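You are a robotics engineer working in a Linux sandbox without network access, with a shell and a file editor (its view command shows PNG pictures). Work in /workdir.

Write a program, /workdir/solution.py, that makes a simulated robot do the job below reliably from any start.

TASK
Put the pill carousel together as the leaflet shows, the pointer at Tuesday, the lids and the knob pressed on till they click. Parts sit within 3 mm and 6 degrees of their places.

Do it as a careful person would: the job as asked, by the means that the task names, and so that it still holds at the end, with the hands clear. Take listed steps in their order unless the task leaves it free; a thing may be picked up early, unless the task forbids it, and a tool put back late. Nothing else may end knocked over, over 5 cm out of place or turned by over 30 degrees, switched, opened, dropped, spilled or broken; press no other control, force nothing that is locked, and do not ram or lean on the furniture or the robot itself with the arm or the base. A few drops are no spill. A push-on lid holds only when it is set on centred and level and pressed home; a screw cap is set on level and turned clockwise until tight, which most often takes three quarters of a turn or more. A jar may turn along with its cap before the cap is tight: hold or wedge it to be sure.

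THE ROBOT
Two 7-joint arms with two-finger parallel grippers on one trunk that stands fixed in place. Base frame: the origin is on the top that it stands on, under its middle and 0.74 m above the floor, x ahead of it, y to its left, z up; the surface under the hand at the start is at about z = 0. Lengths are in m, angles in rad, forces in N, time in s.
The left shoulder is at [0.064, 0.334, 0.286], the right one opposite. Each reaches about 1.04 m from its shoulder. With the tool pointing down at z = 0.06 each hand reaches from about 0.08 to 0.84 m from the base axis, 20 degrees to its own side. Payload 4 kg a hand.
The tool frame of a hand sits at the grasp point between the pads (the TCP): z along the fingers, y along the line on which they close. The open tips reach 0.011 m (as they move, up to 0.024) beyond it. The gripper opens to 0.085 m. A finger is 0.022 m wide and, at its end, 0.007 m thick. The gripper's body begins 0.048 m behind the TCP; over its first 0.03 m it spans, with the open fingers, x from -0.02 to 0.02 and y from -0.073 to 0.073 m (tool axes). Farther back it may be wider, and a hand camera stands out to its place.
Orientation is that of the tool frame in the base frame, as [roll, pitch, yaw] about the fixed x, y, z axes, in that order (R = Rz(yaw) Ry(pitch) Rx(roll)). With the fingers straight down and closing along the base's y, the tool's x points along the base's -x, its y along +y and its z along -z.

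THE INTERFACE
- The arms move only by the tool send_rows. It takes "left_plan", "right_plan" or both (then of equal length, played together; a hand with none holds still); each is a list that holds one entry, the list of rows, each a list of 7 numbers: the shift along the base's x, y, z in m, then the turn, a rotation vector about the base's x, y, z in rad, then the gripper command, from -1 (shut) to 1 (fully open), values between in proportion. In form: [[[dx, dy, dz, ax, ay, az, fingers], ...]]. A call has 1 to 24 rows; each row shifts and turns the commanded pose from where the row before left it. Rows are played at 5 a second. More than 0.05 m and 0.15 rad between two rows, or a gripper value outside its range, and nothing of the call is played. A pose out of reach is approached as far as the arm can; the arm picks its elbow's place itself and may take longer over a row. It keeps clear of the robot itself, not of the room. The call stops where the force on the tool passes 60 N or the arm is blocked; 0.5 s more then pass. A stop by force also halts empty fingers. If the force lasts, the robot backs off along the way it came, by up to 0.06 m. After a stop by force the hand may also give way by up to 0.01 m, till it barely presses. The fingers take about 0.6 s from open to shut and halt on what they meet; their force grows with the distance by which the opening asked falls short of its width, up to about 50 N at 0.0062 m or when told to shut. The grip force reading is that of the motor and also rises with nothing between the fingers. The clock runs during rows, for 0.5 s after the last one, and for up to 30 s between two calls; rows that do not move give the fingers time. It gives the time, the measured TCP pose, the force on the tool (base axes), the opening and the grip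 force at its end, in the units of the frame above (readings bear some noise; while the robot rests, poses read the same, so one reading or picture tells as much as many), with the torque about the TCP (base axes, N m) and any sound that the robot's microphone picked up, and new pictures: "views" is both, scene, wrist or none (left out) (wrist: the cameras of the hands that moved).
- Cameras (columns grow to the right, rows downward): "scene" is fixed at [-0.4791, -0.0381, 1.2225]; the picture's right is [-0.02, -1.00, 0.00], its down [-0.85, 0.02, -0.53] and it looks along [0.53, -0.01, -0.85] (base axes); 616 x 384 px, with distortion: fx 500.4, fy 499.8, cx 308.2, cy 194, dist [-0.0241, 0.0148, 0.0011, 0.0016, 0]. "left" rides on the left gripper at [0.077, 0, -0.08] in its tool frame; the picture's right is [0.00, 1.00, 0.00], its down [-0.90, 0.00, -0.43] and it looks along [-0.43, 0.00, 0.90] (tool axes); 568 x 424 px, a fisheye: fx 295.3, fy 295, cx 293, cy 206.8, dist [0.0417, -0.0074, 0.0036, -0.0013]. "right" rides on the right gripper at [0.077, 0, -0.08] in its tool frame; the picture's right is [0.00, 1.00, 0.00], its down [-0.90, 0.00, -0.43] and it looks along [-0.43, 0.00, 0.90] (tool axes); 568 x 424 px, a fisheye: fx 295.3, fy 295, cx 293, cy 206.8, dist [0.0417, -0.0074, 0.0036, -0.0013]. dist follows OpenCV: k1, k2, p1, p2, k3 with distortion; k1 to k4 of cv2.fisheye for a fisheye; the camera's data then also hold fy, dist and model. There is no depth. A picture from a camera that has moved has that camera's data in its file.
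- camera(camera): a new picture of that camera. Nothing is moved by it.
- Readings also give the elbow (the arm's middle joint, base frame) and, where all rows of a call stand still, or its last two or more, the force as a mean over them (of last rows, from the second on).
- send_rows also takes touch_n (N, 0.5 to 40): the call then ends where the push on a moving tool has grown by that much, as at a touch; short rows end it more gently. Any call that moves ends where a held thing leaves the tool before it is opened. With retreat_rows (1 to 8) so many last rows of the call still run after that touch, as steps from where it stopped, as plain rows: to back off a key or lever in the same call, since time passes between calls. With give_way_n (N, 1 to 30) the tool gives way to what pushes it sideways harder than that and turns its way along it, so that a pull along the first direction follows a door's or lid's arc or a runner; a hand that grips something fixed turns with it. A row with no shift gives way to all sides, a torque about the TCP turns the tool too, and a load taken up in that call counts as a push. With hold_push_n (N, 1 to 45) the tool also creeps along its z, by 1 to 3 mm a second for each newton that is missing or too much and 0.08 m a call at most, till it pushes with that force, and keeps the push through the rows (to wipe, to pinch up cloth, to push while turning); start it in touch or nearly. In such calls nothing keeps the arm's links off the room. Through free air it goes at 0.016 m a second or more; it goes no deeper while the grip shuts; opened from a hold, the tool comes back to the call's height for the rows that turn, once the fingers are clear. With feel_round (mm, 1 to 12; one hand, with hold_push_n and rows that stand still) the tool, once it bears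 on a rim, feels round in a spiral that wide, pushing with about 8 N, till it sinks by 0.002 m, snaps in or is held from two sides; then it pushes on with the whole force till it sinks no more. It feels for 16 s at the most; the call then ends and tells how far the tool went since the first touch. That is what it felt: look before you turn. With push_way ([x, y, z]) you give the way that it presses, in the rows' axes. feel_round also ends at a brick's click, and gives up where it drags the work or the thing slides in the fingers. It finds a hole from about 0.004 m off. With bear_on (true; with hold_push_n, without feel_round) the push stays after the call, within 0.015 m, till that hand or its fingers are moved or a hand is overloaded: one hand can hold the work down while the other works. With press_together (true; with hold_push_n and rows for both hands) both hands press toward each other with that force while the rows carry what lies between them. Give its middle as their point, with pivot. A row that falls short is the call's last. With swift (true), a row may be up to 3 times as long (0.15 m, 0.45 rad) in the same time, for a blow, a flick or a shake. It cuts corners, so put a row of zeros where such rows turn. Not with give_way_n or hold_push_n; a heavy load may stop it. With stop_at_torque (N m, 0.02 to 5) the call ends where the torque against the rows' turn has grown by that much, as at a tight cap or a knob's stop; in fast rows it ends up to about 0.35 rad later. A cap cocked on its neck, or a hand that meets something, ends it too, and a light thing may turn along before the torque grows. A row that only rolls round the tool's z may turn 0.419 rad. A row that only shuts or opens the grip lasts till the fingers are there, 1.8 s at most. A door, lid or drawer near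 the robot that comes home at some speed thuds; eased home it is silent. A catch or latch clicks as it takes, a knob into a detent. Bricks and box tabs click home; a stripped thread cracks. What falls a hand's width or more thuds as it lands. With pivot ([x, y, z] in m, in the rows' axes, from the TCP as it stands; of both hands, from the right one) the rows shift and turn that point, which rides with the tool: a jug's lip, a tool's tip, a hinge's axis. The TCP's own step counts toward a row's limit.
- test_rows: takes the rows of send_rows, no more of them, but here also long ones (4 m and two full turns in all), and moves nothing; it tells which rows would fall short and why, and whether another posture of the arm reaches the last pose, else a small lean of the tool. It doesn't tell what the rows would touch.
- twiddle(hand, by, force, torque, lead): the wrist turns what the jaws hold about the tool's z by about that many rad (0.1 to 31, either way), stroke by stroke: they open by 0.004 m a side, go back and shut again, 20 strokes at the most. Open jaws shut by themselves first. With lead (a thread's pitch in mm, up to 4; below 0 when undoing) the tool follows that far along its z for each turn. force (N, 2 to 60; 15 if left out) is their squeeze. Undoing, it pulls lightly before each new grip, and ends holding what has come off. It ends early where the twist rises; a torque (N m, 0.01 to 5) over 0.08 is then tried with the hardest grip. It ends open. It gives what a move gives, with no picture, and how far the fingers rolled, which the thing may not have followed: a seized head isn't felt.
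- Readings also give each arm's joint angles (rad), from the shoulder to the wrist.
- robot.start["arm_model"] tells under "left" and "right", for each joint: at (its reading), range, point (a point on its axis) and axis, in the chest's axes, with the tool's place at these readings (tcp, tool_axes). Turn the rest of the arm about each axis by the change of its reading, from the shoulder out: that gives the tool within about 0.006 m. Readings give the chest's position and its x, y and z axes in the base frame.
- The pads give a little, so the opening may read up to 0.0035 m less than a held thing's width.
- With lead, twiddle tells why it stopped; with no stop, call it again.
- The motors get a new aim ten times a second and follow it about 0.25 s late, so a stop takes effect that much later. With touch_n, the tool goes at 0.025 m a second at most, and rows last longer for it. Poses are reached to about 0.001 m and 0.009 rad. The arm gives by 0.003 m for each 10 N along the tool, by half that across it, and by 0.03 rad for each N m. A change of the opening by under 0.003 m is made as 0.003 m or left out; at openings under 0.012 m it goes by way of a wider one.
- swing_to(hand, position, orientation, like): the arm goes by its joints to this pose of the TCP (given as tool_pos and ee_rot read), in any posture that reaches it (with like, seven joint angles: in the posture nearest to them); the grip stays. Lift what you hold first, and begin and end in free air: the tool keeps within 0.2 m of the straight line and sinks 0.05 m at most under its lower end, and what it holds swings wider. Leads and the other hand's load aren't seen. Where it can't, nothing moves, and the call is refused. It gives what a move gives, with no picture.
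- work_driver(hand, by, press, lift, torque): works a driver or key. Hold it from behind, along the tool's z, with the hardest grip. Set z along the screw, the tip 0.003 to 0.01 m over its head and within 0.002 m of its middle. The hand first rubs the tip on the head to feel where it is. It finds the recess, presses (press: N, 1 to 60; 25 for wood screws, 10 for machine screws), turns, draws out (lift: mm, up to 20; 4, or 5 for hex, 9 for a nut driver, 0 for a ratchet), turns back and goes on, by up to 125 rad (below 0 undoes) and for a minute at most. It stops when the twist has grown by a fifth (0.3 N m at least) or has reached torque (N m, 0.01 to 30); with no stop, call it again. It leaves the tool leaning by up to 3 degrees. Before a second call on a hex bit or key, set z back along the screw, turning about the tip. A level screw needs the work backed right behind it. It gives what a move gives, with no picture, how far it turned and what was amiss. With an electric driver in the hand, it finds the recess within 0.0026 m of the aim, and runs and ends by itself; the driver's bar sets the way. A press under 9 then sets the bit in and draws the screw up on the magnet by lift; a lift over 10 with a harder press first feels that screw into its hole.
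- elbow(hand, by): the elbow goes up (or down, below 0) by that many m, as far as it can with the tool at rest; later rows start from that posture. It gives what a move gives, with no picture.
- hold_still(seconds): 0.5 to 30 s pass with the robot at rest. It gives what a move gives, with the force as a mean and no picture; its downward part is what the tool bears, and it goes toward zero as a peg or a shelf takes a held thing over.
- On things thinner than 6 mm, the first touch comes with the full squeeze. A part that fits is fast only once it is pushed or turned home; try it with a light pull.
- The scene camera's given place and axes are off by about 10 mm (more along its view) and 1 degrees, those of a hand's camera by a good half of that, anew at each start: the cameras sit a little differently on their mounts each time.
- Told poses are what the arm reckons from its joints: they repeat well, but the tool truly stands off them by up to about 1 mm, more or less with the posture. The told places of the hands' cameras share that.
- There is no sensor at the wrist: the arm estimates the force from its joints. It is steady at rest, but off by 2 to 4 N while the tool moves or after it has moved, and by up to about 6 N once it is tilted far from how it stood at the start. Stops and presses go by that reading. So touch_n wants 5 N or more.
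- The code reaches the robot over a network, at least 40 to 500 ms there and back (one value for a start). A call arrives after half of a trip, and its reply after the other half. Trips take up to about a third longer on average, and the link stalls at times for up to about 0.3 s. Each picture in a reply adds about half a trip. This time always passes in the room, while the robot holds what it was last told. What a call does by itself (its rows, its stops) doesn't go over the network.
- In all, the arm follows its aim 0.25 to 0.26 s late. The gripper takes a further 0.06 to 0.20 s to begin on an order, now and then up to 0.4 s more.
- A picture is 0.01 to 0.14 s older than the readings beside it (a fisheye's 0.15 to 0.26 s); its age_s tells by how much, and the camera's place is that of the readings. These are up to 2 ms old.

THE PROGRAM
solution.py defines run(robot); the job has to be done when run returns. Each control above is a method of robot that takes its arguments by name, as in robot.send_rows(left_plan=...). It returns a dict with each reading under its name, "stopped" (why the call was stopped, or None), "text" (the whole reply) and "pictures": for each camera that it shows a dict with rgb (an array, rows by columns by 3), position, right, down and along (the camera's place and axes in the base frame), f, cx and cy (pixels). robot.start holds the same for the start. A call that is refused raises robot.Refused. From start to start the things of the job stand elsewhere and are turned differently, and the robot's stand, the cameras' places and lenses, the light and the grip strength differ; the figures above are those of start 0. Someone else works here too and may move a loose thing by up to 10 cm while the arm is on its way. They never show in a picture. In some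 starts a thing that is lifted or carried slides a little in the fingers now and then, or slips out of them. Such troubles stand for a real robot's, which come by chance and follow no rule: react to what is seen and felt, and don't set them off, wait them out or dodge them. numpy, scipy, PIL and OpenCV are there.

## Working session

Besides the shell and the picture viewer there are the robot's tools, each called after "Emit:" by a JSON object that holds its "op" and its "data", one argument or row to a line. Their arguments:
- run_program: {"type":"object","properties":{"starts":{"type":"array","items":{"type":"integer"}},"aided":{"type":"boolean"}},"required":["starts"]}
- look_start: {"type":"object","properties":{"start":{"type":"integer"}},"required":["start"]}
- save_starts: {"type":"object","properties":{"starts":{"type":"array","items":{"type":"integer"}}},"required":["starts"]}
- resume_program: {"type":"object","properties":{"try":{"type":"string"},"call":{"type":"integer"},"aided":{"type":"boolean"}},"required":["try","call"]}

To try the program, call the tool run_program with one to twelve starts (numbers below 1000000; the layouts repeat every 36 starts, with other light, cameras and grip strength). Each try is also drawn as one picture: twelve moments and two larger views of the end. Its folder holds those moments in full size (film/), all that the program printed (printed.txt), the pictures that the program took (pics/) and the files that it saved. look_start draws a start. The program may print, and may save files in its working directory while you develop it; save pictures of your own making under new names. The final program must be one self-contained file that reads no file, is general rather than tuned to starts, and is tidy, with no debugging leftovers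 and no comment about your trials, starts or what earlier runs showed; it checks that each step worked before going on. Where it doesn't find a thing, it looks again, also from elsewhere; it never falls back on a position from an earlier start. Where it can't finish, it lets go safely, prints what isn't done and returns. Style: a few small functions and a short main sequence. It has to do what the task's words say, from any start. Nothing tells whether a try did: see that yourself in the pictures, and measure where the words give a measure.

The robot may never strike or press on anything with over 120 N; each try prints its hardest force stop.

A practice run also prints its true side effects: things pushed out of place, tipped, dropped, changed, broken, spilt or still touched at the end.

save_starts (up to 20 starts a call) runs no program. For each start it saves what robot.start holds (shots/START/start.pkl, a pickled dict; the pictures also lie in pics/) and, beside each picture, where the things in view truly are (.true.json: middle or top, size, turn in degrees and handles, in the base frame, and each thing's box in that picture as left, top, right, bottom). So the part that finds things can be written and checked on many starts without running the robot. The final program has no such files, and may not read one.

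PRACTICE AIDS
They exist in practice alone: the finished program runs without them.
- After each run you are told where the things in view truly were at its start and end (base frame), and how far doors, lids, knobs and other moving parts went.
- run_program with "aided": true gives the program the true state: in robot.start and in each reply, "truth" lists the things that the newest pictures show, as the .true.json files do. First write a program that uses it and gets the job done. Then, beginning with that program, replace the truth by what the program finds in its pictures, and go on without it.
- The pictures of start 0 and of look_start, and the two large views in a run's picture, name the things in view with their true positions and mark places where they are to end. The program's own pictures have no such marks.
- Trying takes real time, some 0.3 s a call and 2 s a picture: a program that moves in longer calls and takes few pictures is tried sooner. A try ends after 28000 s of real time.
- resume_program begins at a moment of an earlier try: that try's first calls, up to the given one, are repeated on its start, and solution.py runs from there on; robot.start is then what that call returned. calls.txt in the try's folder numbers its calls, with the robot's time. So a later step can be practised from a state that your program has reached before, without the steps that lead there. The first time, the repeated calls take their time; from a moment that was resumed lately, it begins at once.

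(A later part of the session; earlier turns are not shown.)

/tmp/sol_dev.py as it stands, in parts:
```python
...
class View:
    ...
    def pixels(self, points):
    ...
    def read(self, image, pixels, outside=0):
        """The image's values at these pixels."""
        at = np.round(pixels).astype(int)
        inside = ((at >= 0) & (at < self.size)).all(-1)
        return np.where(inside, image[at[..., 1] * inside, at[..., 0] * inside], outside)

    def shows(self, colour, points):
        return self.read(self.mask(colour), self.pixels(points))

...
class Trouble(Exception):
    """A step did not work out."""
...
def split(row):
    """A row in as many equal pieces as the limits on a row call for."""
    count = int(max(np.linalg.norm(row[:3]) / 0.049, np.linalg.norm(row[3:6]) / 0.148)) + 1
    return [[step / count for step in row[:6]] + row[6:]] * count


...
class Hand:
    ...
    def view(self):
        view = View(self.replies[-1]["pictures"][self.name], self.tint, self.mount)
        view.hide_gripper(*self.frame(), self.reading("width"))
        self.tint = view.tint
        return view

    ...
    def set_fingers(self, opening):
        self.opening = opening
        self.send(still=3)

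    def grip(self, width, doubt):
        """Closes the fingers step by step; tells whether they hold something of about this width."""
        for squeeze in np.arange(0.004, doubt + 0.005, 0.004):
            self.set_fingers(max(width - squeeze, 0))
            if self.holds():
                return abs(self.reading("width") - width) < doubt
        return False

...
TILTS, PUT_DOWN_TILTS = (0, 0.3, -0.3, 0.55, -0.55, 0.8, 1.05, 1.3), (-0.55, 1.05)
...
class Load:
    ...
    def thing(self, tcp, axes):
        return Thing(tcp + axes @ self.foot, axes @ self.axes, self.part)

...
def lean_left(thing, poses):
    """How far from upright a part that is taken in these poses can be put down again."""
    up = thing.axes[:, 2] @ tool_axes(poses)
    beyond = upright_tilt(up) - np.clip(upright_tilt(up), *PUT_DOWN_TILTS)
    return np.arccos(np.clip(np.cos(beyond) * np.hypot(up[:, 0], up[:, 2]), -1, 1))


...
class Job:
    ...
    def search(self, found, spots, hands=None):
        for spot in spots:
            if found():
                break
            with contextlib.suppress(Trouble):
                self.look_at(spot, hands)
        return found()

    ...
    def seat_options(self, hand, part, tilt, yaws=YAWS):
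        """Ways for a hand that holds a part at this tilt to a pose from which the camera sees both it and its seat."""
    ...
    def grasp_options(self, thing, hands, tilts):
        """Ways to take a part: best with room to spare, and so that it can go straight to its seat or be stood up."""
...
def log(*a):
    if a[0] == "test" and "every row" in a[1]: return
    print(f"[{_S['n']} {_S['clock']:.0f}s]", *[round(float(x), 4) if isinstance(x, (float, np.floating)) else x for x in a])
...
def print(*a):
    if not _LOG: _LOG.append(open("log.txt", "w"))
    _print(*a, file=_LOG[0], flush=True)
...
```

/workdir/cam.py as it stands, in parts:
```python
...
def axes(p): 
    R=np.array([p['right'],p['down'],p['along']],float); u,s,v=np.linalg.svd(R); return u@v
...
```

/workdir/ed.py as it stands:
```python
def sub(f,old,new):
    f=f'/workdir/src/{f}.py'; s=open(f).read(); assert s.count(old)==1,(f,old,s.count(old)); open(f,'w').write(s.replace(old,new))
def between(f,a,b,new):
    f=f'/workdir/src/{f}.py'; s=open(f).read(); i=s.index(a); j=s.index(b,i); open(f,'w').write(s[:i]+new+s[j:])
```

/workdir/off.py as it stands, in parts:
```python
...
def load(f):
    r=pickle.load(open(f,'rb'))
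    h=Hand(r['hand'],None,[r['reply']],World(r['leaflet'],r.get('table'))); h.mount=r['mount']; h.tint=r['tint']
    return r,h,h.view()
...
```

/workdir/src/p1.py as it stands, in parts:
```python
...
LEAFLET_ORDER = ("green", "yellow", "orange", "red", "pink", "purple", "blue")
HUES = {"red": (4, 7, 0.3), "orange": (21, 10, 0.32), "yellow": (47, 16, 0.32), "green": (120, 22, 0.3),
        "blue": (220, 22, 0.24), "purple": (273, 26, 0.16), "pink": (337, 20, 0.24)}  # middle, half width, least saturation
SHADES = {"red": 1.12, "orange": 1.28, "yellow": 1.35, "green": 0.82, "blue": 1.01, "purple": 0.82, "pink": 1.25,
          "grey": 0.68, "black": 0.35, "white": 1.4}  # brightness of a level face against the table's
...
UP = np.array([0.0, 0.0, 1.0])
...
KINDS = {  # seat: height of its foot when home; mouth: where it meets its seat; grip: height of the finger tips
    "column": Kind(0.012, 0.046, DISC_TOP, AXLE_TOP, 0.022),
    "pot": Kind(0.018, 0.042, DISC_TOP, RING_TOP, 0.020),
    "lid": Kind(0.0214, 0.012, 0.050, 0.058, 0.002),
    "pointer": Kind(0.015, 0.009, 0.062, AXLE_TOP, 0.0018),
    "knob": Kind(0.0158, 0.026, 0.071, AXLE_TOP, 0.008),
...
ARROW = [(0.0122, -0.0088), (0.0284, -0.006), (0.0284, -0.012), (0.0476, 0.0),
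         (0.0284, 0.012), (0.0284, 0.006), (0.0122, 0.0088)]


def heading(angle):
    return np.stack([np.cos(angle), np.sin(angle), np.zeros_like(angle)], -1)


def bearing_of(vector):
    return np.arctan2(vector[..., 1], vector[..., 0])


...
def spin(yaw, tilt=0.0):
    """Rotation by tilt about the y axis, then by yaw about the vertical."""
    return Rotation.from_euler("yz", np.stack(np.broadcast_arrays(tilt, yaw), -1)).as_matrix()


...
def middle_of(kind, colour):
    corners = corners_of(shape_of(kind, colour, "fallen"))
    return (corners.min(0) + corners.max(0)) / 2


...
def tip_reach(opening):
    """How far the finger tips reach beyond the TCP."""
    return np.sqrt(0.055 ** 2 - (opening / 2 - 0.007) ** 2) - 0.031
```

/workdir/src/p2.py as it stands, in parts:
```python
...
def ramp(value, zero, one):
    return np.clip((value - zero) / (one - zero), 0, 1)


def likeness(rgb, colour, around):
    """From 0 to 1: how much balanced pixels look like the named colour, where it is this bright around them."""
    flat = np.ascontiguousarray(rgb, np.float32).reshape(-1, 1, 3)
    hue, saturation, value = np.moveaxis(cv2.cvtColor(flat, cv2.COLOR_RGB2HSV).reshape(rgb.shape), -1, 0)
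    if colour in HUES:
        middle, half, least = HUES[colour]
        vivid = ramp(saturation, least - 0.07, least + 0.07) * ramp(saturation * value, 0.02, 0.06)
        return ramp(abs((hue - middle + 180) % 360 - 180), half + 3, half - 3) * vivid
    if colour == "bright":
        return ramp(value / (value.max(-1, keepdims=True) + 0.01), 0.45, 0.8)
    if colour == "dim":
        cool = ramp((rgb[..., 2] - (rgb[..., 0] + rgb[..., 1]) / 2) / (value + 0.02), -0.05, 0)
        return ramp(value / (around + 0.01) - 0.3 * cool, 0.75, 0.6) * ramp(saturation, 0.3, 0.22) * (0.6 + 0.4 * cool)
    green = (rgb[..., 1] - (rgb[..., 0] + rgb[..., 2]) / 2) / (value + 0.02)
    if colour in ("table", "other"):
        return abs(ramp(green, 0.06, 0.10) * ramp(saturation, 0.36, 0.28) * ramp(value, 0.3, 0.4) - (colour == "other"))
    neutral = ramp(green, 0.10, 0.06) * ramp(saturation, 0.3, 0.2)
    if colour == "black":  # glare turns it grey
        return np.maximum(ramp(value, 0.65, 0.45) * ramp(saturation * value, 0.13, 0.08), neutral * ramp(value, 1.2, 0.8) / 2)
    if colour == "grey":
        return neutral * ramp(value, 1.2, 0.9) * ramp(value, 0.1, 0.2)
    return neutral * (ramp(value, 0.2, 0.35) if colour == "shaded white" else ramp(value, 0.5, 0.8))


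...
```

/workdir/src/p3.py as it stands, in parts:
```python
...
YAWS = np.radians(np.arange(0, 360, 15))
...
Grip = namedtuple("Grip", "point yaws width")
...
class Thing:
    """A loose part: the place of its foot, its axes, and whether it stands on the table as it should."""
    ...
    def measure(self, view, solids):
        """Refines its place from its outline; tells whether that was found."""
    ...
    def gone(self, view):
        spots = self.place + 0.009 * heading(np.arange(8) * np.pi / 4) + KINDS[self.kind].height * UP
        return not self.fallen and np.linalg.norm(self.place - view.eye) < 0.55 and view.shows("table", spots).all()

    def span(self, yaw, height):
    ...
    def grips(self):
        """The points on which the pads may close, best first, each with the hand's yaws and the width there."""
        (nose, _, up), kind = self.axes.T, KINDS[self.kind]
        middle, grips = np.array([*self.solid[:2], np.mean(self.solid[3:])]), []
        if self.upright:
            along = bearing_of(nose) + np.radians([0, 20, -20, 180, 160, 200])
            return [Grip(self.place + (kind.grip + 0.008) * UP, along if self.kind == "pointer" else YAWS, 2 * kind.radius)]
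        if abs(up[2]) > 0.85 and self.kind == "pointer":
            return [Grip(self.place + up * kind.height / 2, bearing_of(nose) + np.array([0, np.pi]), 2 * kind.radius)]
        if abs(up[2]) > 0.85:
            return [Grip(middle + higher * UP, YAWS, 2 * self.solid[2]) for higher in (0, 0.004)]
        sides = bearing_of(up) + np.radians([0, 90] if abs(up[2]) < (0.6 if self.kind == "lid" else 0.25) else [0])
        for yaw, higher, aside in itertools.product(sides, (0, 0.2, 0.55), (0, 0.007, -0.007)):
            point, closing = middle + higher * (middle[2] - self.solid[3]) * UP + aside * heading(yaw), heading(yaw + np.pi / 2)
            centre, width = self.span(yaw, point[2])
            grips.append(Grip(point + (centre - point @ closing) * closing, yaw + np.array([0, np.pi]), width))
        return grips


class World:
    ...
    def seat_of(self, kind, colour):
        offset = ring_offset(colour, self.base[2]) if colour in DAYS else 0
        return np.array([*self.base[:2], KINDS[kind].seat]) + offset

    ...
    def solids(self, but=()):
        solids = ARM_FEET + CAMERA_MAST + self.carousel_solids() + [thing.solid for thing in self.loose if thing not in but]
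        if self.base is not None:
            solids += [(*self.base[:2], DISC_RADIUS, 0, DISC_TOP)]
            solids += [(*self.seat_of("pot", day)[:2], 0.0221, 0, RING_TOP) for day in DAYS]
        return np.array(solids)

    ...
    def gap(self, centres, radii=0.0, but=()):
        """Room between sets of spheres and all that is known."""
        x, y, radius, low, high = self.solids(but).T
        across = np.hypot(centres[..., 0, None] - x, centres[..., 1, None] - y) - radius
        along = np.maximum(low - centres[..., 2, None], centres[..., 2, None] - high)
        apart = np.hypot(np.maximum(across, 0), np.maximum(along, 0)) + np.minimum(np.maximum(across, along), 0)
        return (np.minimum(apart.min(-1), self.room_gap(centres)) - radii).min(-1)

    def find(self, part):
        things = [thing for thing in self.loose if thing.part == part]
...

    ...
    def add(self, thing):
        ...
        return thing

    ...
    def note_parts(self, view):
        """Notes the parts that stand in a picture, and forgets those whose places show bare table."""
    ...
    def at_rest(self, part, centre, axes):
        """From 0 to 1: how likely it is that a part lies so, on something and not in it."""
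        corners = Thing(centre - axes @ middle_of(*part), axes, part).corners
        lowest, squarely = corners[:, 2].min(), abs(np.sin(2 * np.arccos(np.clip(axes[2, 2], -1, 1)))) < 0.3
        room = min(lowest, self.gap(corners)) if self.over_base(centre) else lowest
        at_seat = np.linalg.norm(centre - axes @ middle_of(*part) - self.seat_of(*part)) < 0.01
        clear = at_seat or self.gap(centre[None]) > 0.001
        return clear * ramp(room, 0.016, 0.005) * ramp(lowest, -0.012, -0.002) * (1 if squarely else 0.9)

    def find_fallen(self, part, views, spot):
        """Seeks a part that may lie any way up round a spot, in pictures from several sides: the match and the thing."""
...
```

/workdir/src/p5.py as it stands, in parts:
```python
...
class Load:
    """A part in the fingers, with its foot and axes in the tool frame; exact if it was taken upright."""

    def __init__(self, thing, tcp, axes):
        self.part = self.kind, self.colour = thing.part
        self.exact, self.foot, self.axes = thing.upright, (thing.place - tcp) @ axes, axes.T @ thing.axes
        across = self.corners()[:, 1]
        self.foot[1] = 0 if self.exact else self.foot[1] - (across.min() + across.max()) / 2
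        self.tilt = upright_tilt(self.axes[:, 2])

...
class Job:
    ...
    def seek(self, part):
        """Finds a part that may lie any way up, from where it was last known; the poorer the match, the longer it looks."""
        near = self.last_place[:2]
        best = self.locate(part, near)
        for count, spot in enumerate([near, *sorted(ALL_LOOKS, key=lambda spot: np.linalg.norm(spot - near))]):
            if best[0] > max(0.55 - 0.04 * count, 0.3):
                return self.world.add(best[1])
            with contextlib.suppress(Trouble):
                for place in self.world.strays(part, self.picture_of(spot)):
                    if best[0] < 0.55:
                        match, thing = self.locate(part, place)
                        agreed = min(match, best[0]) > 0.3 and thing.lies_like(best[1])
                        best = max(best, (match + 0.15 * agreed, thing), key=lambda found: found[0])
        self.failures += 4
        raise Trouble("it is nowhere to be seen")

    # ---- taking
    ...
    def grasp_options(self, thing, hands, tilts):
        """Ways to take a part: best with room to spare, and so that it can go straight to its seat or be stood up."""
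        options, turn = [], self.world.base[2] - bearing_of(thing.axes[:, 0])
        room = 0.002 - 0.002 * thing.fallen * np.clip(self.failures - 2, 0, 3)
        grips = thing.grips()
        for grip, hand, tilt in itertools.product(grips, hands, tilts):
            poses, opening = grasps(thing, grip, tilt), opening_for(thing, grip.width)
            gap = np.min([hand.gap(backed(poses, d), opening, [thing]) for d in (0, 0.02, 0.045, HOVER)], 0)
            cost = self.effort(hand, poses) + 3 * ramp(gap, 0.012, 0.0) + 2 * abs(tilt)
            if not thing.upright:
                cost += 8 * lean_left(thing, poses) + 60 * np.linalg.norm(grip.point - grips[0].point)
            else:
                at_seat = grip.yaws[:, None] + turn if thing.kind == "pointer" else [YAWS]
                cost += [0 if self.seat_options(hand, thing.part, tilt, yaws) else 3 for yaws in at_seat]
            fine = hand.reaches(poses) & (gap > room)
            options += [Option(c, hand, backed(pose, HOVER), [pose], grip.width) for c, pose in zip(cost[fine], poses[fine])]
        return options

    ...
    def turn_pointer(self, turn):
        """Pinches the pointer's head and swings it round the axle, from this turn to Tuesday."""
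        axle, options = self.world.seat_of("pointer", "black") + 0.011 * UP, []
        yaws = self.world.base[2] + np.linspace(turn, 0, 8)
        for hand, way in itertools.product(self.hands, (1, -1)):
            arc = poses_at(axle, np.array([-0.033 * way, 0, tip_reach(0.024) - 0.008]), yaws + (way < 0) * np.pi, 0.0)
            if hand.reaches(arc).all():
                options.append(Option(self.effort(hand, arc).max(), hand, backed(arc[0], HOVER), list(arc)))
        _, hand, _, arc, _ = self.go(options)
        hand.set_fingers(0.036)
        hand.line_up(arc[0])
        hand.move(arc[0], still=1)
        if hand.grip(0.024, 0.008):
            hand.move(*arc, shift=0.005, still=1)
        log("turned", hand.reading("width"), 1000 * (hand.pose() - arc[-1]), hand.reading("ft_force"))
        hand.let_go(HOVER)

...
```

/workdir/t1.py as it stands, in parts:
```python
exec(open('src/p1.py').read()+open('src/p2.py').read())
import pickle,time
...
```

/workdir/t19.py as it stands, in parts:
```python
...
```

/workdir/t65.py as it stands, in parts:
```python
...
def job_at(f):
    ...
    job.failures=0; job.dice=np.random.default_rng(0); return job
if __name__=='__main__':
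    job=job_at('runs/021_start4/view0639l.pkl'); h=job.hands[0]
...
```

```bash
cd /workdir && grep -n -B4 -A6 "not where it was" runs/024_start45/log.txt runs/025_start57/log.txt | cut -c1-200 | head -70
```

```text
runs/024_start45/log.txt-134-[248 446s] measure [0.4002 0.0143 0.016 ] [-0.0007  0.0002  0.    ] 0.6795 ([0.401, 0.014, 0.037], [0.016, 0.058], 100.0, 0)
runs/024_start45/log.txt-135-[248 446s] ===== lid green
runs/024_start45/log.txt-136-[249 446s] go right 0.1044 [ 0.4405 -0.3967  0.0941  6.0214  0.    ] 0.17
runs/024_start45/log.txt-137-[253 453s] go right 0.0121 [ 0.3834 -0.3814  0.2964  6.0214  0.2   ] 0.2964
runs/024_start45/log.txt:138:green lid: it is not where it was
runs/024_start45/log.txt-139-[256 457s] go right 0.0086 [ 0.4398 -0.396   0.0941  6.0214  0.    ] 0.2967
runs/024_start45/log.txt:140:green lid: it is not where it was
runs/024_start45/log.txt-141-[259 462s] go right 0.1369 [ 0.3885 -0.3664  0.1563  5.7596  0.2   ] 0.1563
runs/024_start45/log.txt-142-[262 465s] go right -2.8984 [ 0.4744 -0.3614  0.1601  0.7854 -0.5   ] 0.1601
runs/024_start45/log.txt-143-[266 472s] go right -2.9894 [ 0.4822 -0.4205  0.1601  5.7596 -0.5   ] 0.1603
runs/024_start45/log.txt-144-[270 478s] go right -2.7873 [ 0.4153 -0.3536  0.1601  2.0944 -0.5   ] 0.1604
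runs/024_start45/log.txt-145-[274 486s] fallen [(0.87, 1), (0.87, 178), (0.86, 178), (0.86, 2)] ([0.441, -0.397, 0.006], [0.0, 0.012], -96.0, 0)
runs/024_start45/log.txt-146-[274 486s] mark 1 0.9997 1.0 0.1397
--
runs/025_start57/log.txt-147-[279 455s] measure [0.3145 0.0842 0.016 ] [-0.0008 -0.      0.    ] 0.7273 ([0.314, 0.085, 0.037], [0.016, 0.058], -133.0, 0)
runs/025_start57/log.txt-148-[279 455s] ===== lid green
runs/025_start57/log.txt-149-[283 460s] go right 0.2759 [ 0.3989 -0.3345  0.0941  0.      0.    ] 0.3097
runs/025_start57/log.txt-150-[287 465s] go right 0.0038 [ 0.3399 -0.3345  0.2964  0.      0.2   ] 0.2964
runs/025_start57/log.txt:151:green lid: it is not where it was
runs/025_start57/log.txt-152-[290 468s] go right 0.0017 [ 0.3984 -0.3345  0.0941  0.      0.    ] 0.2964
runs/025_start57/log.txt:153:green lid: it is not where it was
runs/025_start57/log.txt-154-[294 473s] go right 0.247 [ 0.3565 -0.3764  0.1563  0.7854  0.2   ] 0.1563
runs/025_start57/log.txt-155-[297 476s] go right -3.303 [ 0.4457 -0.3218  0.1601  0.2618 -0.5   ] 0.1601
runs/025_start57/log.txt-156-[302 483s] go right -2.7402 [ 0.3857 -0.2872  0.1601  1.8326 -0.5   ] 0.1601
runs/025_start57/log.txt-157-[306 489s] go right -2.1576 [ 0.4229 -0.2921  0.1601  1.0472 -0.5   ] 0.1601
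runs/025_start57/log.txt-158-[308 492s] fallen [(0.85, 2), (0.84, 178), (0.84, 178), (0.83, 2)] ([0.399, -0.335, 0.006], [0.0, 0.012], -177.0, 0)
runs/025_start57/log.txt-159-[308 492s] mark 1 0.999 1.0 0.1254
```

```bash
cd /workdir && ls runs/024_start45 | grep -E "view02[5-6]"; ls runs/025_start57 | grep -E "view02[89]"; cat > t80.py <<'E'
exec(open('t65.py').read().split("if __name__")[0])
ims=[]
for f in sys.argv[1:] if False else []: pass
import sys
for f in sys.argv[1:]:
    r,h,v=load(f); job=job_at(f); w=job.world
    th=w.find(('lid','green'))
    print(f, th and th.place, th and th.gone(v))
    if th:
        spots = th.place + 0.009 * heading(np.arange(8) * np.pi / 4) + KINDS[th.kind].height * UP
        px=v.pixels(spots).astype(int); print(v.smooth[px[:,1],px[:,0]].round(2)[:3], v.shows('table',spots))
        w.note_parts(v); print('after',w.find(('lid','green')) is th, w.find(('lid','green')), th.part, th.votes)
        print('measure',th.measure(v,w.solids([th])), th.place)
    ims.append(show.rgb(v))
cv2.imwrite('v/green.png',np.hstack(ims))
E
python3 t80.py runs/024_start45/view0251r.pkl runs/025_start57/view0285r.pkl
```

```text
view0252r.pkl
view0255r.pkl
view0258r.pkl
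view0261r.pkl
view0265r.pkl
view0269r.pkl
view0286r.pkl
view0289r.pkl
view0293r.pkl
view0296r.pklTraceback (most recent call last):
  File "/workdir/t80.py", line 6, in <module>
    r,h,v=load(f); job=job_at(f); w=job.world
          ~~~~^^^
  File "<string>", line 9, in load
FileNotFoundError: [Errno 2] No such file or directory: 'runs/024_start45/view0251r.pkl'
```

```bash
cd /workdir && python3 t80.py runs/024_start45/view0252r.pkl runs/025_start57/view0286r.pkl
```

```text
runs/024_start45/view0252r.pkl [ 0.4405 -0.3967  0.    ] True
[[0.53 0.72 0.53]
 [0.59 0.77 0.6 ]
 [1.02 1.09 0.96]] [1 1 1 1 1 1 1 1]
after False None ('lid', 'green') {('lid', 'green'): 100}
measure True [ 0.4405 -0.3958  0.    ]
runs/025_start57/view0286r.pkl [ 0.3989 -0.3345  0.    ] True
[[0.99 1.1  0.97]
 [0.7  0.91 0.72]
 [0.77 0.97 0.76]] [1 1 1 1 1 1 1 1]
after False None ('lid', 'green') {('lid', 'green'): 100}
measure True [ 0.3985 -0.3349  0.    ]
```

```bash
cd /workdir && cat > e1.py <<'E'
exec(open('ed.py').read())
sub('p3','''        return not self.fallen and np.linalg.norm(self.place - view.eye) < 0.55 and view.shows("table", spots).all()
''','''        bare = not self.fallen and np.linalg.norm(self.place - view.eye) < 0.55 and view.shows("table", spots).all()
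        return bare and not (self.colour == "green" and self.measure(view, []))  # in glare, green looks like the table
''')
sub('p3','''        if self.upright:
            along = bearing_of(nose) + np.radians([0, 20, -20, 180, 160, 200])
            return [Grip(self.place + (kind.grip + 0.008) * UP, along if self.kind == "pointer" else YAWS, 2 * kind.radius)]
        if abs(up[2]) > 0.85 and self.kind == "pointer":
            return [Grip(self.place + up * kind.height / 2, bearing_of(nose) + np.array([0, np.pi]), 2 * kind.radius)]
''','''        if abs(up[2]) > 0.85 and self.kind == "pointer":  # by its hub, or else by its head
            hub = self.place + ((kind.grip + 0.008) * UP if self.upright else up * kind.height / 2)
            along = bearing_of(nose) + np.radians([0, 180, 20, -20, 160, 200])
            return [Grip(hub, along if self.upright else along[:2], 2 * kind.radius),
                    Grip(hub + HEAD_AT * nose, along[:2], HEAD_WIDTH)]
        if self.upright:
            return [Grip(self.place + (kind.grip + 0.008) * UP, YAWS, 2 * kind.radius)]
''')
sub('p1','''         (0.0284, 0.012), (0.0284, 0.006), (0.0122, 0.0088)]
''','''         (0.0284, 0.012), (0.0284, 0.006), (0.0122, 0.0088)]
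HEAD_AT, HEAD_WIDTH = 0.033, 0.024  # where the pads pinch the pointer's head
''')
sub('p5','''np.array([-0.033 * way, 0, tip_reach(0.024) - 0.008])''','''np.array([-HEAD_AT * way, 0, tip_reach(HEAD_WIDTH) - 0.008])''')
sub('p5','''        hand.set_fingers(0.036)''','''        hand.set_fingers(HEAD_WIDTH + 0.012)''')
sub('p5','''hand.grip(0.024, 0.008)''','''hand.grip(HEAD_WIDTH, 0.008)''')
sub('p5','''            if not thing.upright:
                cost += 8 * lean_left(thing, poses) + 60 * np.linalg.norm(grip.point - grips[0].point)
            else:
                at_seat = grip.yaws[:, None] + turn if thing.kind == "pointer" else [YAWS]
                cost += [0 if self.seat_options(hand, thing.part, tilt, yaws) else 3 for yaws in at_seat]
''','''            if thing.upright and grip is grips[0]:
                at_seat = grip.yaws[:, None] + turn if thing.kind == "pointer" else [YAWS]
                cost += [0 if self.seat_options(hand, thing.part, tilt, yaws) else 3 for yaws in at_seat]
            else:
                cost += 8 * lean_left(thing, poses) + 60 * np.linalg.norm(grip.point - grips[0].point) + 6 * thing.upright
''')
sub('p5','''exact if it was taken upright."""''','''exact if taken upright by its middle."""''')
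sub('p5','''        self.exact, self.foot, self.axes = thing.upright, (thing.place - tcp) @ axes, axes.T @ thing.axes
''','''        self.exact = thing.upright and np.linalg.norm((thing.place - tcp - 0.015 * axes[:, 2])[:2]) < 0.02
        self.foot, self.axes = (thing.place - tcp) @ axes, axes.T @ thing.axes
''')
sub('p3','''        at_seat = np.linalg.norm(centre - axes @ middle_of(*part) - self.seat_of(*part)) < 0.01
        clear = at_seat or self.gap(centre[None]) > 0.001
''','''        off_seat = centre - axes @ middle_of(*part) * np.sign(axes[2, 2]) - self.seat_of(*part)
        clear = np.linalg.norm(off_seat) < 0.01 and off_seat[2] > -0.005 or self.gap(centre[None]) > 0.001
''')
E
python3 e1.py; grep -n "located\|fallen" runs/026_start66/log.txt | cut -c1-190 | tail -32
```

```text
715:[1363 2136s] fallen [(0.42, 12), (0.3, 60), (0.27, 112), (0.27, 52)] ([0.731, -0.652, -0.734], [-0.74, -0.728], -152.0, 180)
720:[1363 2136s] located 0.4194 [0.3925 0.3615 0.0123] [0. 0. 1.]
729:[1385 2170s] fallen [(0.3, 93), (0.29, 86), (0.24, 57), (0.24, 123)] ([0.731, -0.652, -0.734], [-0.74, -0.728], -152.0, 180)
732:[1385 2170s] located 0.2987 [0.3876 0.3527 0.0223] [0.2849 0.9568 0.0584]
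740:[1403 2202s] fallen [(0.41, 162), (0.34, 88), (0.34, 18), (0.33, 92)] ([0.731, -0.652, -0.734], [-0.74, -0.728], -152.0, 180)
745:[1403 2202s] located 0.4131 [0.3942 0.3628 0.0112] [-0.2331 -0.1997  0.9517]
753:[1422 2235s] fallen [(0.29, 77), (0.27, 104), (0.27, 90), (0.27, 54)] ([0.731, -0.652, -0.734], [-0.74, -0.728], -152.0, 180)
757:[1422 2235s] located 0.29 [0.3951 0.3568 0.0255] [-0.7046  0.671   0.2308]
764:[1439 2265s] fallen [(0.26, 67), (0.26, 120), (0.25, 111), (0.25, 58)] ([0.731, -0.652, -0.734], [-0.74, -0.728], -152.0, 180)
767:[1439 2265s] located 0.2587 [0.3936 0.3568 0.0234] [-0.8759  0.284   0.3902]
773:[1453 2288s] fallen [(0.45, 164), (0.45, 15), (0.35, 82), (0.32, 100)] ([0.731, -0.652, -0.734], [-0.74, -0.728], -152.0, 180)
778:[1453 2288s] located 0.4496 [0.391  0.3599 0.0105] [0.0952 0.2632 0.96  ]
788:[1484 2333s] fallen [(0.3, 59), (0.28, 85), (0.28, 95), (0.27, 85)] ([0.731, -0.652, -0.734], [-0.74, -0.728], -152.0, 180)
792:[1484 2333s] located 0.3046 [0.487  0.3386 0.0263] [ 0.208  -0.8341  0.5108]
799:[1502 2362s] fallen [(0.39, 170), (0.35, 68), (0.32, 170), (0.29, 102)] ([0.731, -0.652, -0.734], [-0.74, -0.728], -152.0, 180)
804:[1502 2362s] located 0.394 [0.488  0.3381 0.0113] [0. 0. 1.]
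811:[1521 2396s] fallen [(0.34, 165), (0.34, 12), (0.29, 96), (0.27, 88)] ([0.731, -0.652, -0.734], [-0.74, -0.728], -152.0, 180)
816:[1521 2396s] located 0.3438 [0.4898 0.3394 0.0113] [-0.1259 -0.2181  0.9678]
823:[1539 2426s] fallen [(0.36, 155), (0.32, 155), (0.28, 117), (0.25, 123)] ([0.731, -0.652, -0.734], [-0.74, -0.728], -152.0, 180)
828:[1539 2426s] located 0.3566 [0.4904 0.339  0.0126] [-0.4182  0.0937  0.9035]
837:[1560 2459s] fallen [(0.3, 94), (0.29, 86), (0.28, 100), (0.28, 93)] ([0.731, -0.652, -0.734], [-0.74, -0.728], -152.0, 180)
839:[1560 2459s] located 0.2984 [0.4902 0.3292 0.0202] [-0.4741  0.8777  0.0698]
848:[1582 2495s] fallen [(0.3, 66), (0.3, 124), (0.28, 56), (0.27, 88)] ([0.731, -0.652, -0.734], [-0.74, -0.728], -152.0, 180)
852:[1582 2495s] located 0.2969 [0.4863 0.3415 0.023 ] [0.8491 0.3425 0.4021]
858:[1598 2528s] fallen [(0.33, 90), (0.31, 92), (0.3, 94), (0.29, 88)] ([0.731, -0.652, -0.734], [-0.74, -0.728], -152.0, 180)
861:[1598 2528s] located 0.3268 [0.4864 0.3481 0.0223] [ 0.6889 -0.7248 -0.0078]
867:[1615 2557s] fallen [(0.32, 162), (0.31, 17), (0.29, 137), (0.27, 89)] ([0.731, -0.652, -0.734], [-0.74, -0.728], -152.0, 180)
872:[1615 2557s] located 0.3174 [0.4899 0.3393 0.0089] [ 0.2973 -0.0785  0.9515]
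879:[1633 2591s] fallen [(0.33, 85), (0.32, 92), (0.31, 88), (0.3, 93)] ([0.731, -0.652, -0.734], [-0.74, -0.728], -152.0, 180)
882:[1633 2591s] located 0.3312 [0.4852 0.3278 0.0216] [ 0.3642  0.9277 -0.0816]
890:[1655 2628s] fallen [(0.34, 10), (0.33, 89), (0.32, 91), (0.28, 83)] ([0.731, -0.652, -0.734], [-0.74, -0.728], -152.0, 180)
895:[1655 2628s] located 0.3444 [0.4908 0.3392 0.0106] [0. 0. 1.]
```

```bash
cd /workdir && grep -n "located" runs/026_start66/log.txt | cut -c1-190 | head -16; cat t27.py; python3 - <<'E'
import glob,re
# distribution of the located matches in runs 019..026, split by whether the fit was true
T=[];F=[]
for f in sorted(glob.glob('runs/02[1-6]_*/log.txt')):
    L=open(f).read().split('\n'); tr=None
    for l in L:
        m=re.search(r'fallen \[.*\] (None|\(\[([-\d., ]+)\])',l)
        if m: tr=m.group(2) and [float(x) for x in m.group(2).split(',')]
        m=re.search(r'located ([\d.]+) \[([-\d. e]+)\]',l)
        if m and tr:
            c=[float(x) for x in m.group(2).split()]
            d=sum((a-b)**2 for a,b in zip(c,tr))**.5
            (T if d<.012 else F).append(round(float(m.group(1)),2))
print('true',len(T),sorted(T)[:40]); print('false',len(F),sorted(F)[-40:])
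E
```

```text
52:[121 180s] located 0.7466 [0.1611 0.1706 0.0116] [-0.821  -0.5709  0.0062]
58:[135 206s] located 0.8473 [0.1618 0.1698 0.0112] [-0.8209 -0.571   0.0071]
74:[172 272s] located 0.7904 [0.2806 0.2013 0.0112] [ 0.9053 -0.4247  0.0048]
85:[202 322s] located 0.9171 [0.3306 0.2396 0.0232] [ 0. -0.  1.]
119:[251 396s] located 0.6732 [0.2356 0.0737 0.0418] [ 0.4455 -0.7178  0.5351]
136:[281 448s] located 0.8523 [0.3604 0.2103 0.0206] [0. 0. 1.]
215:[423 653s] located 0.7822 [0.3486 0.2356 0.0185] [-0.9786 -0.2048 -0.0188]
224:[437 677s] located 0.8768 [0.3485 0.2333 0.0183] [ 0.9844  0.1756 -0.0071]
241:[469 728s] located 0.6455 [0.3604 0.2707 0.0201] [0. 0. 1.]
280:[544 833s] located 0.3132 [0.2307 0.0823 0.0455] [-0.3496  0.8912 -0.2891]
288:[565 870s] located 0.3315 [0.2317 0.0808 0.0481] [0. 0. 1.]
306:[626 959s] located 0.3647 [0.2316 0.0791 0.0462] [-0.1408 -0.9887  0.0524]
330:[696 1064s] located 0.3439 [0.2316 0.0809 0.0454] [ 0.0743  0.9971 -0.0176]
351:[766 1170s] located 0.2818 [0.4528 0.2641 0.0197] [-0.077   0.3907 -0.9173]
361:[783 1198s] located 0.2645 [0.4655 0.2853 0.0186] [-0.4651 -0.8681 -0.1735]
374:[802 1230s] located 0.2732 [0.4526 0.2636 0.0198] [-0.0686  0.4416 -0.8946]
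# re-run note_fallen on saved locate calls
exec(open('t19.py').read().split("if __name__")[0])
import sys
LOG=[]; log=lambda *a: LOG.append(a)
def world_of(d):
    w=World(d['leaflet']); w.base=d['base']; w.fitted=d['fitted']
    for p,a,part,votes in d['loose']: t=Thing(p,a,part); t.votes[part]=votes; w.loose.append(t)
    return w
if __name__=='__main__':
  for f in sorted(sum((glob.glob(f'runs/{a}.pkl') for a in sys.argv[1:]),[])):
    d,fs=loc(f.split('/')[1],int(f[-8:-4])); rs=[load(x) for x in fs]; w=world_of(d); LOG.clear()
    m,th=w.find_fallen(d['part'],[x[2] for x in rs],d['spot']); ok=m>.3; t=([q for q in (truth(x[0],*d['part']) for x in rs) if q]+[None])[0]
    L=[l for l in LOG if l[0]=='fallen'][-1]; M=[l for l in LOG if l[0]=='located']
    print(f[5:-4].replace('_start','/').replace('locate',''),*d['part'],L[1][:3],*(['err',(1000*(M[0][2]-t['centre'])).round(0) if t else M[0][2].round(3),'tilt %.0f'%np.degrees(np.arccos(th.axes[2,2])),'z %.3f'%th.place[2]] if ok else ['NONE']),t and t['tilt'],[round(float(l[3]),1) for l in LOG if l[0]=='mark'])
true 247 [0.31, 0.33, 0.35, 0.38, 0.39, 0.41, 0.41, 0.44, 0.44, 0.48, 0.49, 0.49, 0.5, 0.5, 0.5, 0.51, 0.51, 0.52, 0.52, 0.52, 0.53, 0.54, 0.54, 0.54, 0.55, 0.57, 0.57, 0.57, 0.58, 0.58, 0.58, 0.58, 0.58, 0.58, 0.58, 0.59, 0.61, 0.62, 0.62, 0.62]
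false 72 [0.33, 0.33, 0.33, 0.33, 0.34, 0.34, 0.34, 0.35, 0.35, 0.35, 0.36, 0.36, 0.36, 0.37, 0.38, 0.38, 0.38, 0.38, 0.39, 0.41, 0.41, 0.41, 0.42, 0.44, 0.44, 0.45, 0.45, 0.48, 0.48, 0.74, 0.81, 0.82, 0.82, 0.83, 0.85, 0.85, 0.85, 0.86, 0.89, 0.91]
```

```bash
cd /workdir && cat > e2.py <<'E'
exec(open('ed.py').read())
sub('p3','''        off_seat = centre - axes @ middle_of(*part) * np.sign(axes[2, 2]) - self.seat_of(*part)
        clear = np.linalg.norm(off_seat) < 0.01 and off_seat[2] > -0.005 or self.gap(centre[None]) > 0.001
''','''        off_seat = centre - self.seat_of(*part) - KINDS[part[0]].height / 2 * UP
        clear = (np.linalg.norm(off_seat) < 0.01 and off_seat[2] > -0.005) or self.gap(centre[None]) > 0.001
''')
sub('p5','''            if best[0] > max(0.55 - 0.04 * count, 0.3):
                return self.world.add(best[1])
''','''            if best[0] > max(0.55 - 0.04 * count, 0.45):
                break
''')
sub('p5','''        self.failures += 4
        raise Trouble("it is nowhere to be seen")
''','''        if best[0] > 0.3:
            return self.world.add(best[1])
        self.failures += 4
        raise Trouble("it is nowhere to be seen")
''')
E
python3 e2.py; sed -i 's/^    w=World(d\[.leaflet.\]);/    w=World(d["leaflet"],d.get("table"));/' t27.py; python3 t27.py '026_start66/locate05*' '026_start66/locate06*' '026_start66/locate025*' | cut -c1-200
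cat > t81.py <<'E'
exec(open('t65.py').read().split("if __name__")[0])
job=job_at('runs/026_start64/view0590r.pkl'); w=job.world
th=Thing(np.array([0.3733,-0.0854,0.0041])-spin(np.radians(89))@middle_of('pointer','black')*(1,1,0)-[0,0,.0041],spin(np.radians(89)),('pointer','black'))
print(th.place,th.upright,w.base,np.linalg.norm(th.place[:2]-w.base[:2]))
w.add(th)
for f in (0,3,5):
    job.failures=f
    o=sorted(job.grasp_options(th,job.hands,TILTS),key=lambda o:o.cost)
    print(f,len(o),[(round(x.cost,2),x.hand.name,x.then[0].round(3),x.width) for x in o[:3]])
E
python3 t81.py
```

```text
026/66/0251 pot green [(0.68, 58), (0.67, 122), (0.67, 121)] err [ 0. -0.  1.] tilt 58 z 0.031 58 [1.0, 1.0, 1.0]
026/66/0544 lid green [(0.16, 79), (0.16, 101), (0.0, 13)] NONE 180 []
026/66/0565 lid green [(0.0, 8), (0.0, 7), (0.0, 29)] NONE 180 []
026/66/0626 lid green [(0.0, 3), (0.0, 3), (0.0, 14)] NONE 180 []
026/66/0696 lid green [(0.0, 7), (0.0, 9), (0.0, 30)] NONE 180 []
[ 0.373  -0.1011  0.    ] True [0.2841 0.0204 0.3129] 0.1505275239929363
0 47 [(np.float64(0.1), 'right', array([ 0.373, -0.101,  0.025,  1.902,  0.   ]), 0.03), (np.float64(0.13), 'right', array([ 0.373, -0.101,  0.025,  1.553,  0.   ]), 0.03), (np.float64(0.26), 'left', array([ 0.373, -0.101,  0.025,  4.695,  0.   ]), 0.03)]
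3 47 [(np.float64(0.93), 'left', array([ 0.373, -0.101,  0.025,  5.044,  0.   ]), 0.03), (np.float64(1.16), 'right', array([ 0.375, -0.105,  0.028,  1.902,  0.3  ]), 0.03), (np.float64(1.26), 'right', array([ 0.373, -0.101,  0.025,  1.553,  0.   ]), 0.03)]
5 47 [(np.float64(0.57), 'left', array([ 0.373, -0.101,  0.025,  4.695,  0.   ]), 0.03), (np.float64(0.66), 'right', array([ 0.373, -0.101,  0.025,  1.902,  0.   ]), 0.03), (np.float64(0.76), 'right', array([ 0.373, -0.101,  0.025,  4.695,  0.   ]), 0.03)]
```

```bash
cd /workdir && cat > t81.py <<'E'
exec(open('t65.py').read().split("if __name__")[0])
job=job_at('runs/026_start64/view0590r.pkl'); w=job.world
d=pickle.load(open('runs/026_start64/locate0590.pkl','rb'))
m,th=w.find_fallen(d['part'],[load('runs/026_start64/'+f)[2] for f in d['views']],d['spot'])
print(th.place,th.upright,np.degrees(bearing_of(th.axes[:,0])),w.base,np.linalg.norm(th.place[:2]-w.base[:2]))
w.add(th)
for f in (0,3,5):
    job.failures=f
    o=sorted(job.grasp_options(th,job.hands,TILTS),key=lambda o:o.cost)
    print(f,len(o),[(round(x.cost,2),x.hand.name,x.then[0].round(3),x.width) for x in o[:3]])
E
python3 t81.py
```

```text
[ 0.3577 -0.0851  0.    ] True -1.3605315375437181 [0.2841 0.0204 0.3129] 0.12859653024189124
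0 14 [(np.float64(8.26), 'left', array([ 0.391, -0.086,  0.026,  3.118,  0.   ]), 0.024), (np.float64(8.27), 'right', array([ 0.391, -0.086,  0.026, -0.024,  0.   ]), 0.024), (np.float64(8.36), 'right', array([ 0.391, -0.086,  0.026,  3.118,  0.   ]), 0.024)]
3 14 [(np.float64(9.53), 'right', array([ 0.391, -0.086,  0.026,  3.118,  0.   ]), 0.024), (np.float64(9.66), 'right', array([ 0.391, -0.086,  0.026, -0.024,  0.   ]), 0.024), (np.float64(9.83), 'right', array([ 0.395, -0.086,  0.028, -0.024, -0.3  ]), 0.024)]
5 14 [(np.float64(8.38), 'right', array([ 0.391, -0.086,  0.026,  3.118,  0.   ]), 0.024), (np.float64(8.42), 'right', array([ 0.391, -0.086,  0.026, -0.024,  0.   ]), 0.024), (np.float64(8.62), 'left', array([ 0.391, -0.086,  0.026, -0.024,  0.   ]), 0.024)]
```

```bash
cd /workdir && grep -h "\] pointer " runs/02[456]_*/log.txt | sed -E 's/ +/ /g' | python3 -c "
import sys,re
for l in sys.stdin:
    m=re.search(r'pointer \[ ?(.*?)\] ([\d.]+) \[(.*?)\]',l); x=[float(a) for a in m.group(1).split()]
    print(round(x[2],3),m.group(2)[:4],m.group(3).replace(' ',''),end=' | ')
"
```

```text
0.029 0.70 0.49,0.51,0.52,0.71,0.71 | 0.044 0.78 0.53,0.57,0.76,0.78,0.79 | 0.003 0.78 0.54,0.54,0.55,0.77,0.78 | 0.022 0.79 0.54,0.56,0.65,0.77,0.8 | 0.056 0.8 0.48,0.48,0.62,0.8,0.8 | 6.239 0.78 0.5,0.5,0.51,0.76,0.79 | -0.004 0.84 0.48,0.56,0.75,0.78,0.84 | 0.017 0.80 0.5,0.51,0.78,0.79,0.8 | -0.003 0.80 0.56,0.58,0.79,0.81,0.81 | 0.033 0.72 0.52,0.53,0.71,0.71,0.73 | 0.003 0.75 0.53,0.54,0.59,0.69,0.75 | -0.016 0.85 0.46,0.48,0.83,0.85,0.85 | -0.018 0.81 0.51,0.57,0.75,0.8,0.82 | -0.013 0.77 0.46,0.53,0.54,0.58,0.77 | -0.041 0.81 0.43,0.47,0.56,0.57,0.82 | -0.061 0.56 0.52,0.53,0.54,0.56,0.56 | 0.005 0.61 0.51,0.53,0.59,0.61,0.61 | -0.021 0.64 0.51,0.52,0.58,0.62,0.65 |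 6.227 0.62 0.45,0.45,0.46,0.6,0.63 | -0.079 0.64 0.47,0.48,0.49,0.62,0.65 | -0.006 0.78 0.49,0.5,0.51,0.78,0.78 | 6.264 0.71 0.44,0.46,0.5,0.71,0.72 | -0.003 0.72 0.45,0.47,0.69,0.71,0.73 | 0.01 0.77 0.56,0.59,0.59,0.78,0.78 | 6.268 0.78 0.48,0.5,0.72,0.75,0.78 | 6.252 0.8 0.56,0.57,0.78,0.8,0.8 | 0.007 0.82 0.45,0.48,0.8,0.81,0.82 | -0.002 0.74 0.55,0.57,0.7,0.74,0.74 | 6.264 0.78 0.53,0.57,0.76,0.76,0.79 | 6.287 0.76 0.46,0.49,0.6,0.7,0.76 | 6.256 0.86 0.48,0.57,0.81,0.85,0.86 | 6.237 0.78 0.36,0.39,0.73,0.76,0.78 | 0.046 0.67 0.43,0.47,0.48,0.65,0.68 | 6.269 0.71 0.47,0.47,0.57,0.7,0.71 | 6.281 0.85 0.52,0.55,0.82,0.85,0.86 | 0.01 0.80 0.57,0.64,0.74,0.74,0.81 | 0.014 0.84 0.52,0.54,0.79,0.81,0.84 | 0.011 0.80 0.49,0.5,0.8,0.8,0.8 | 6.268 0.85 0.47,0.51,0.8,0.82,0.85 | -0.002 0.79 0.44,0.5,0.77,0.79,0.79 | 0.001 0.74 0.54,0.56,0.56,0.71,0.74 | -0.007 0.75 0.56,0.57,0.71,0.74,0.75 | 6.269 0.81 0.49,0.51,0.69,0.78,0.81 | 0.021 0.75 0.48,0.5,0.72,0.75,0.75 | -0.01 0.84 0.48,0.49,0.81,0.83,0.84 | 6.249 0.77 0.44,0.58,0.66,0.73,0.78 | 6.274 0.87 0.57,0.6,0.86,0.87,0.88 | 6.271 0.78 0.45,0.54,0.74,0.75,0.78 | -0.019 0.88 0.51,0.53,0.87,0.88,0.88 | 6.248 0.78 0.5,0.57,0.74,0.75,0.78 | 6.285 0.78 0.51,0.54,0.77,0.77,0.79 | 0.024 0.75 0.43,0.47,0.68,0.69,0.75 | -0.002 0.78 0.5,0.52,0.77,0.78,0.79 | 6.307 0.71 0.53,0.54,0.7,0.71,0.71 | -0.002 0.82 0.64,0.67,0.79,0.79,0.82 | -0.008 0.75 0.5,0.54,0.74,0.75,0.75 | -0.035 0.63 0.48,0.53,0.58,0.6,0.64 | -0.033 0.59 0.53,0.55,0.56,0.59,0.6 | 6.268 0.81 0.48,0.49,0.81,0.81,0.81 | -0.015 0.72 0.44,0.46,0.46,0.69,0.72 | 6.283 0.76 0.43,0.44,0.71,0.75,0.76 | 0.032 0.79 0.48,0.48,0.76,0.77,0.8 | 6.288 0.82 0.54,0.57,0.8,0.81,0.83 | 6.277 0.78 0.42,0.58,0.77,0.77,0.79 | 6.266 0.74 0.44,0.5,0.71,0.74,0.74 | 0.015 0.74 0.5,0.54,0.7,0.71,0.75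 | 6.215 0.64 0.53,0.57,0.57,0.64,0.65 | 6.288 0.67 0.49,0.52,0.66,0.66,0.67 | -0.029 0.62 0.53,0.55,0.6,0.61,0.62 | 
```

```bash
cd /workdir && cat > final.py <<'E'
import re,ast,sys
src=''.join(open(f'/workdir/src/p{i}.py').read() for i in range(1,6))
out='\n'.join(l for l in src.split('\n') if not re.match(r'\s*(log|dump)\(',l))
out=re.sub(r'\n{4,}','\n\n\n',out).rstrip()+'\n'
ast.parse(out); open(sys.argv[1] if len(sys.argv)>1 else '/workdir/solution.py','w').write(out)
print(len(out.split('\n')),'lines')
E
python3 final.py /tmp/fin.py; python3 -m pyflakes /tmp/fin.py; python3 -m pycodestyle --max-line-length=120 /tmp/fin.py 2>&1 | head; awk 'length>120{print FNR": "length}' /tmp/fin.py | wc -l; awk 'length>120{print FNR": "$0}' /tmp/fin.py
```

```text
1530 lines
python3.13: No module named pycodestyle
32
23:         "blue": (220, 22, 0.24), "purple": (273, 26, 0.16), "pink": (337, 20, 0.24)}  # middle, half width, least saturation
175:         return np.maximum(ramp(value, 0.65, 0.45) * ramp(saturation * value, 0.13, 0.08), neutral * ramp(value, 1.2, 0.8) / 2)
337:                     for (view, _, axes, origin), (local, at, normal, good) in zip(model(start + offset * spread), marks)]
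346:     """Place and turn (x, y, yaw) of a flat thing, by the colours on both sides of its border. It is sought round best."""
378:            for tilt, first, span in [(tilt, 0, 360) for tilt in (0, 30, 60, 120, 150, 180)] + [(90, yaw, 60) for yaw in range(0, 360, 60)]]
445:     """Fits a part to pictures, from the likeliest of each group of turns about a spot: the matches, centres and axes."""
447:         return np.concatenate([mask[view.covered_by(centre + corners @ axes.T) > 0] for view, mask in zip(views, masks)])
458:         x, share = fit(lambda x: model(x, start), [*centre, 0, 0, 0], np.repeat([0.006, 0.3], 3), solids, (14, 7, 4, 2.5))
513:         fits = [fit(model, np.zeros(3), np.array([0.008, 0.008, turn]), solids, np.geomspace(w, 2.5, 4)) for w in widest]
522:         return marked and top_votes([view], self.kind, self.place + self.axes @ middle_of(*self.part), self.axes, []) < 0
533:         """The middle and the width of what lies between the pads of a hand with this yaw that pinches at this height."""
552:             point, closing = middle + higher * (middle[2] - self.solid[3]) * UP + aside * heading(yaw), heading(yaw + np.pi / 2)
582:         solids = ARM_FEET + CAMERA_MAST + self.carousel_solids() + [thing.solid for thing in self.loose if thing not in but]
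612:         self.loose = [t for t in self.loose if t.colour != thing.colour or np.linalg.norm(t.place - thing.place) > 0.02] + [thing]
637:                 same = [t for t in standing + seen if np.linalg.norm(t.place - place) < (0.045 if t.part == part else 0.022)]
661:         return np.float32(np.where(cv2.dilate(known | view.gripper, None, iterations=3), 0.5 * (mask | view.gripper), mask))
673:         """Seeks a part that may lie any way up round a spot, in pictures from several sides: the match and the thing."""
688:         if part[0] != "knob" and (axes[2, 2] if part[0] == "column" else top_votes(views, part[0], centre, axes, solids)) < 0:
849:         return self.shoulder + ahead[:, None] * heading(bearing) + aside[:, None] * heading(bearing + np.pi / 2) + 0.35 * UP
899:             return steps.sum() + 4 * path[:, 2].max() + (4 * steps[self.world.over_base(path[1:])].sum() if self.load else 0)
939:         """Moves along a path that should be free: gently with a load, and in pieces too short to bring the elbow to a wall."""
942:             room, wrists = self.world.room_gap(self.reading("elbow")), backed(np.vstack([self.pose(), poses]), WRIST)[:, :3]
991:         """Raises the elbow. An arm whose shoulder or wrist has wound up is swung back to its plain posture, high in the air."""
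1030: PARKING = [(0.7, 0.3), (0.3, 0.28), (0.7, 0.22), (-0.2, 0.28), (0.2, 0.21), (1.6, 0.25), (-0.6, 0.28)]  # bearing, distance
1148:         awkward = 0.5 * ramp(abs(there[:, 3]), 2.2, 2.8) + 0.4 * ramp(stretch, 0.3, 0.262) + 0.6 * ramp(stretch, 0.55, 0.69)
1231:         """Looks for a part round a spot from four sides, and again if it lies far from there: the match and the thing."""
1248:         """Finds a part that may lie any way up, from where it was last known; the poorer the match, the longer it looks."""
1297:                 cost += 8 * lean_left(thing, poses) + 60 * np.linalg.norm(grip.point - grips[0].point) + 6 * thing.upright
1299:             options += [Option(c, hand, backed(pose, HOVER), [pose], grip.width) for c, pose in zip(cost[fine], poses[fine])]
1389:         return self.seat_options(hand, load.part, load.tilt, [self.world.base[2] - load.nose()] if load.kind == "pointer" else YAWS)
1482:             arc = poses_at(axle, np.array([-HEAD_AT * way, 0, tip_reach(HEAD_WIDTH) - 0.008]), yaws + (way < 0) * np.pi, 0.0)
1498:                 view = self.picture_of(world.base[:2], distance=0.3, side=unit(UP + 0.4 * heading(world.base[2] + aside)))
python3.13: No module named pyflakes
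```

```bash
cd /workdir && cat > e3.py <<'E'
exec(open('ed.py').read())
sub('p1','''HUES = {"red": (4, 7, 0.3), "orange": (21, 10, 0.32), "yellow": (47, 16, 0.32), "green": (120, 22, 0.3),
        "blue": (220, 22, 0.24), "purple": (273, 26, 0.16), "pink": (337, 20, 0.24)}  # middle, half width, least saturation
''','''HUES = {  # middle, half width, least saturation
    "red": (4, 7, 0.3), "orange": (21, 10, 0.32), "yellow": (47, 16, 0.32), "green": (120, 22, 0.3),
    "blue": (220, 22, 0.24), "purple": (273, 26, 0.16), "pink": (337, 20, 0.24)}
''')
sub('p2','''    if colour == "black":  # glare turns it grey
        return np.maximum(ramp(value, 0.65, 0.45) * ramp(saturation * value, 0.13, 0.08), neutral * ramp(value, 1.2, 0.8) / 2)
''','''    if colour == "black":
        in_glare = neutral * ramp(value, 1.2, 0.8) / 2
        return np.maximum(ramp(value, 0.65, 0.45) * ramp(saturation * value, 0.13, 0.08), in_glare)
''') if 'glare turns it grey' in open('src/p2.py').read() else print('glare elsewhere')
E
grep -c "" src/p*.py; grep -n "glare turns\|middle, half width" src/p*.py | cut -c1-80
```

```text
src/p1.py:147
src/p2.py:220
src/p3.py:370
src/p4.py:296
src/p5.py:518
src/p1.py:23:        "blue": (220, 22, 0.24), "purple": (273, 26, 0.16), "pink":
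src/p2.py:27:    if colour == "black":  # glare turns it grey
```

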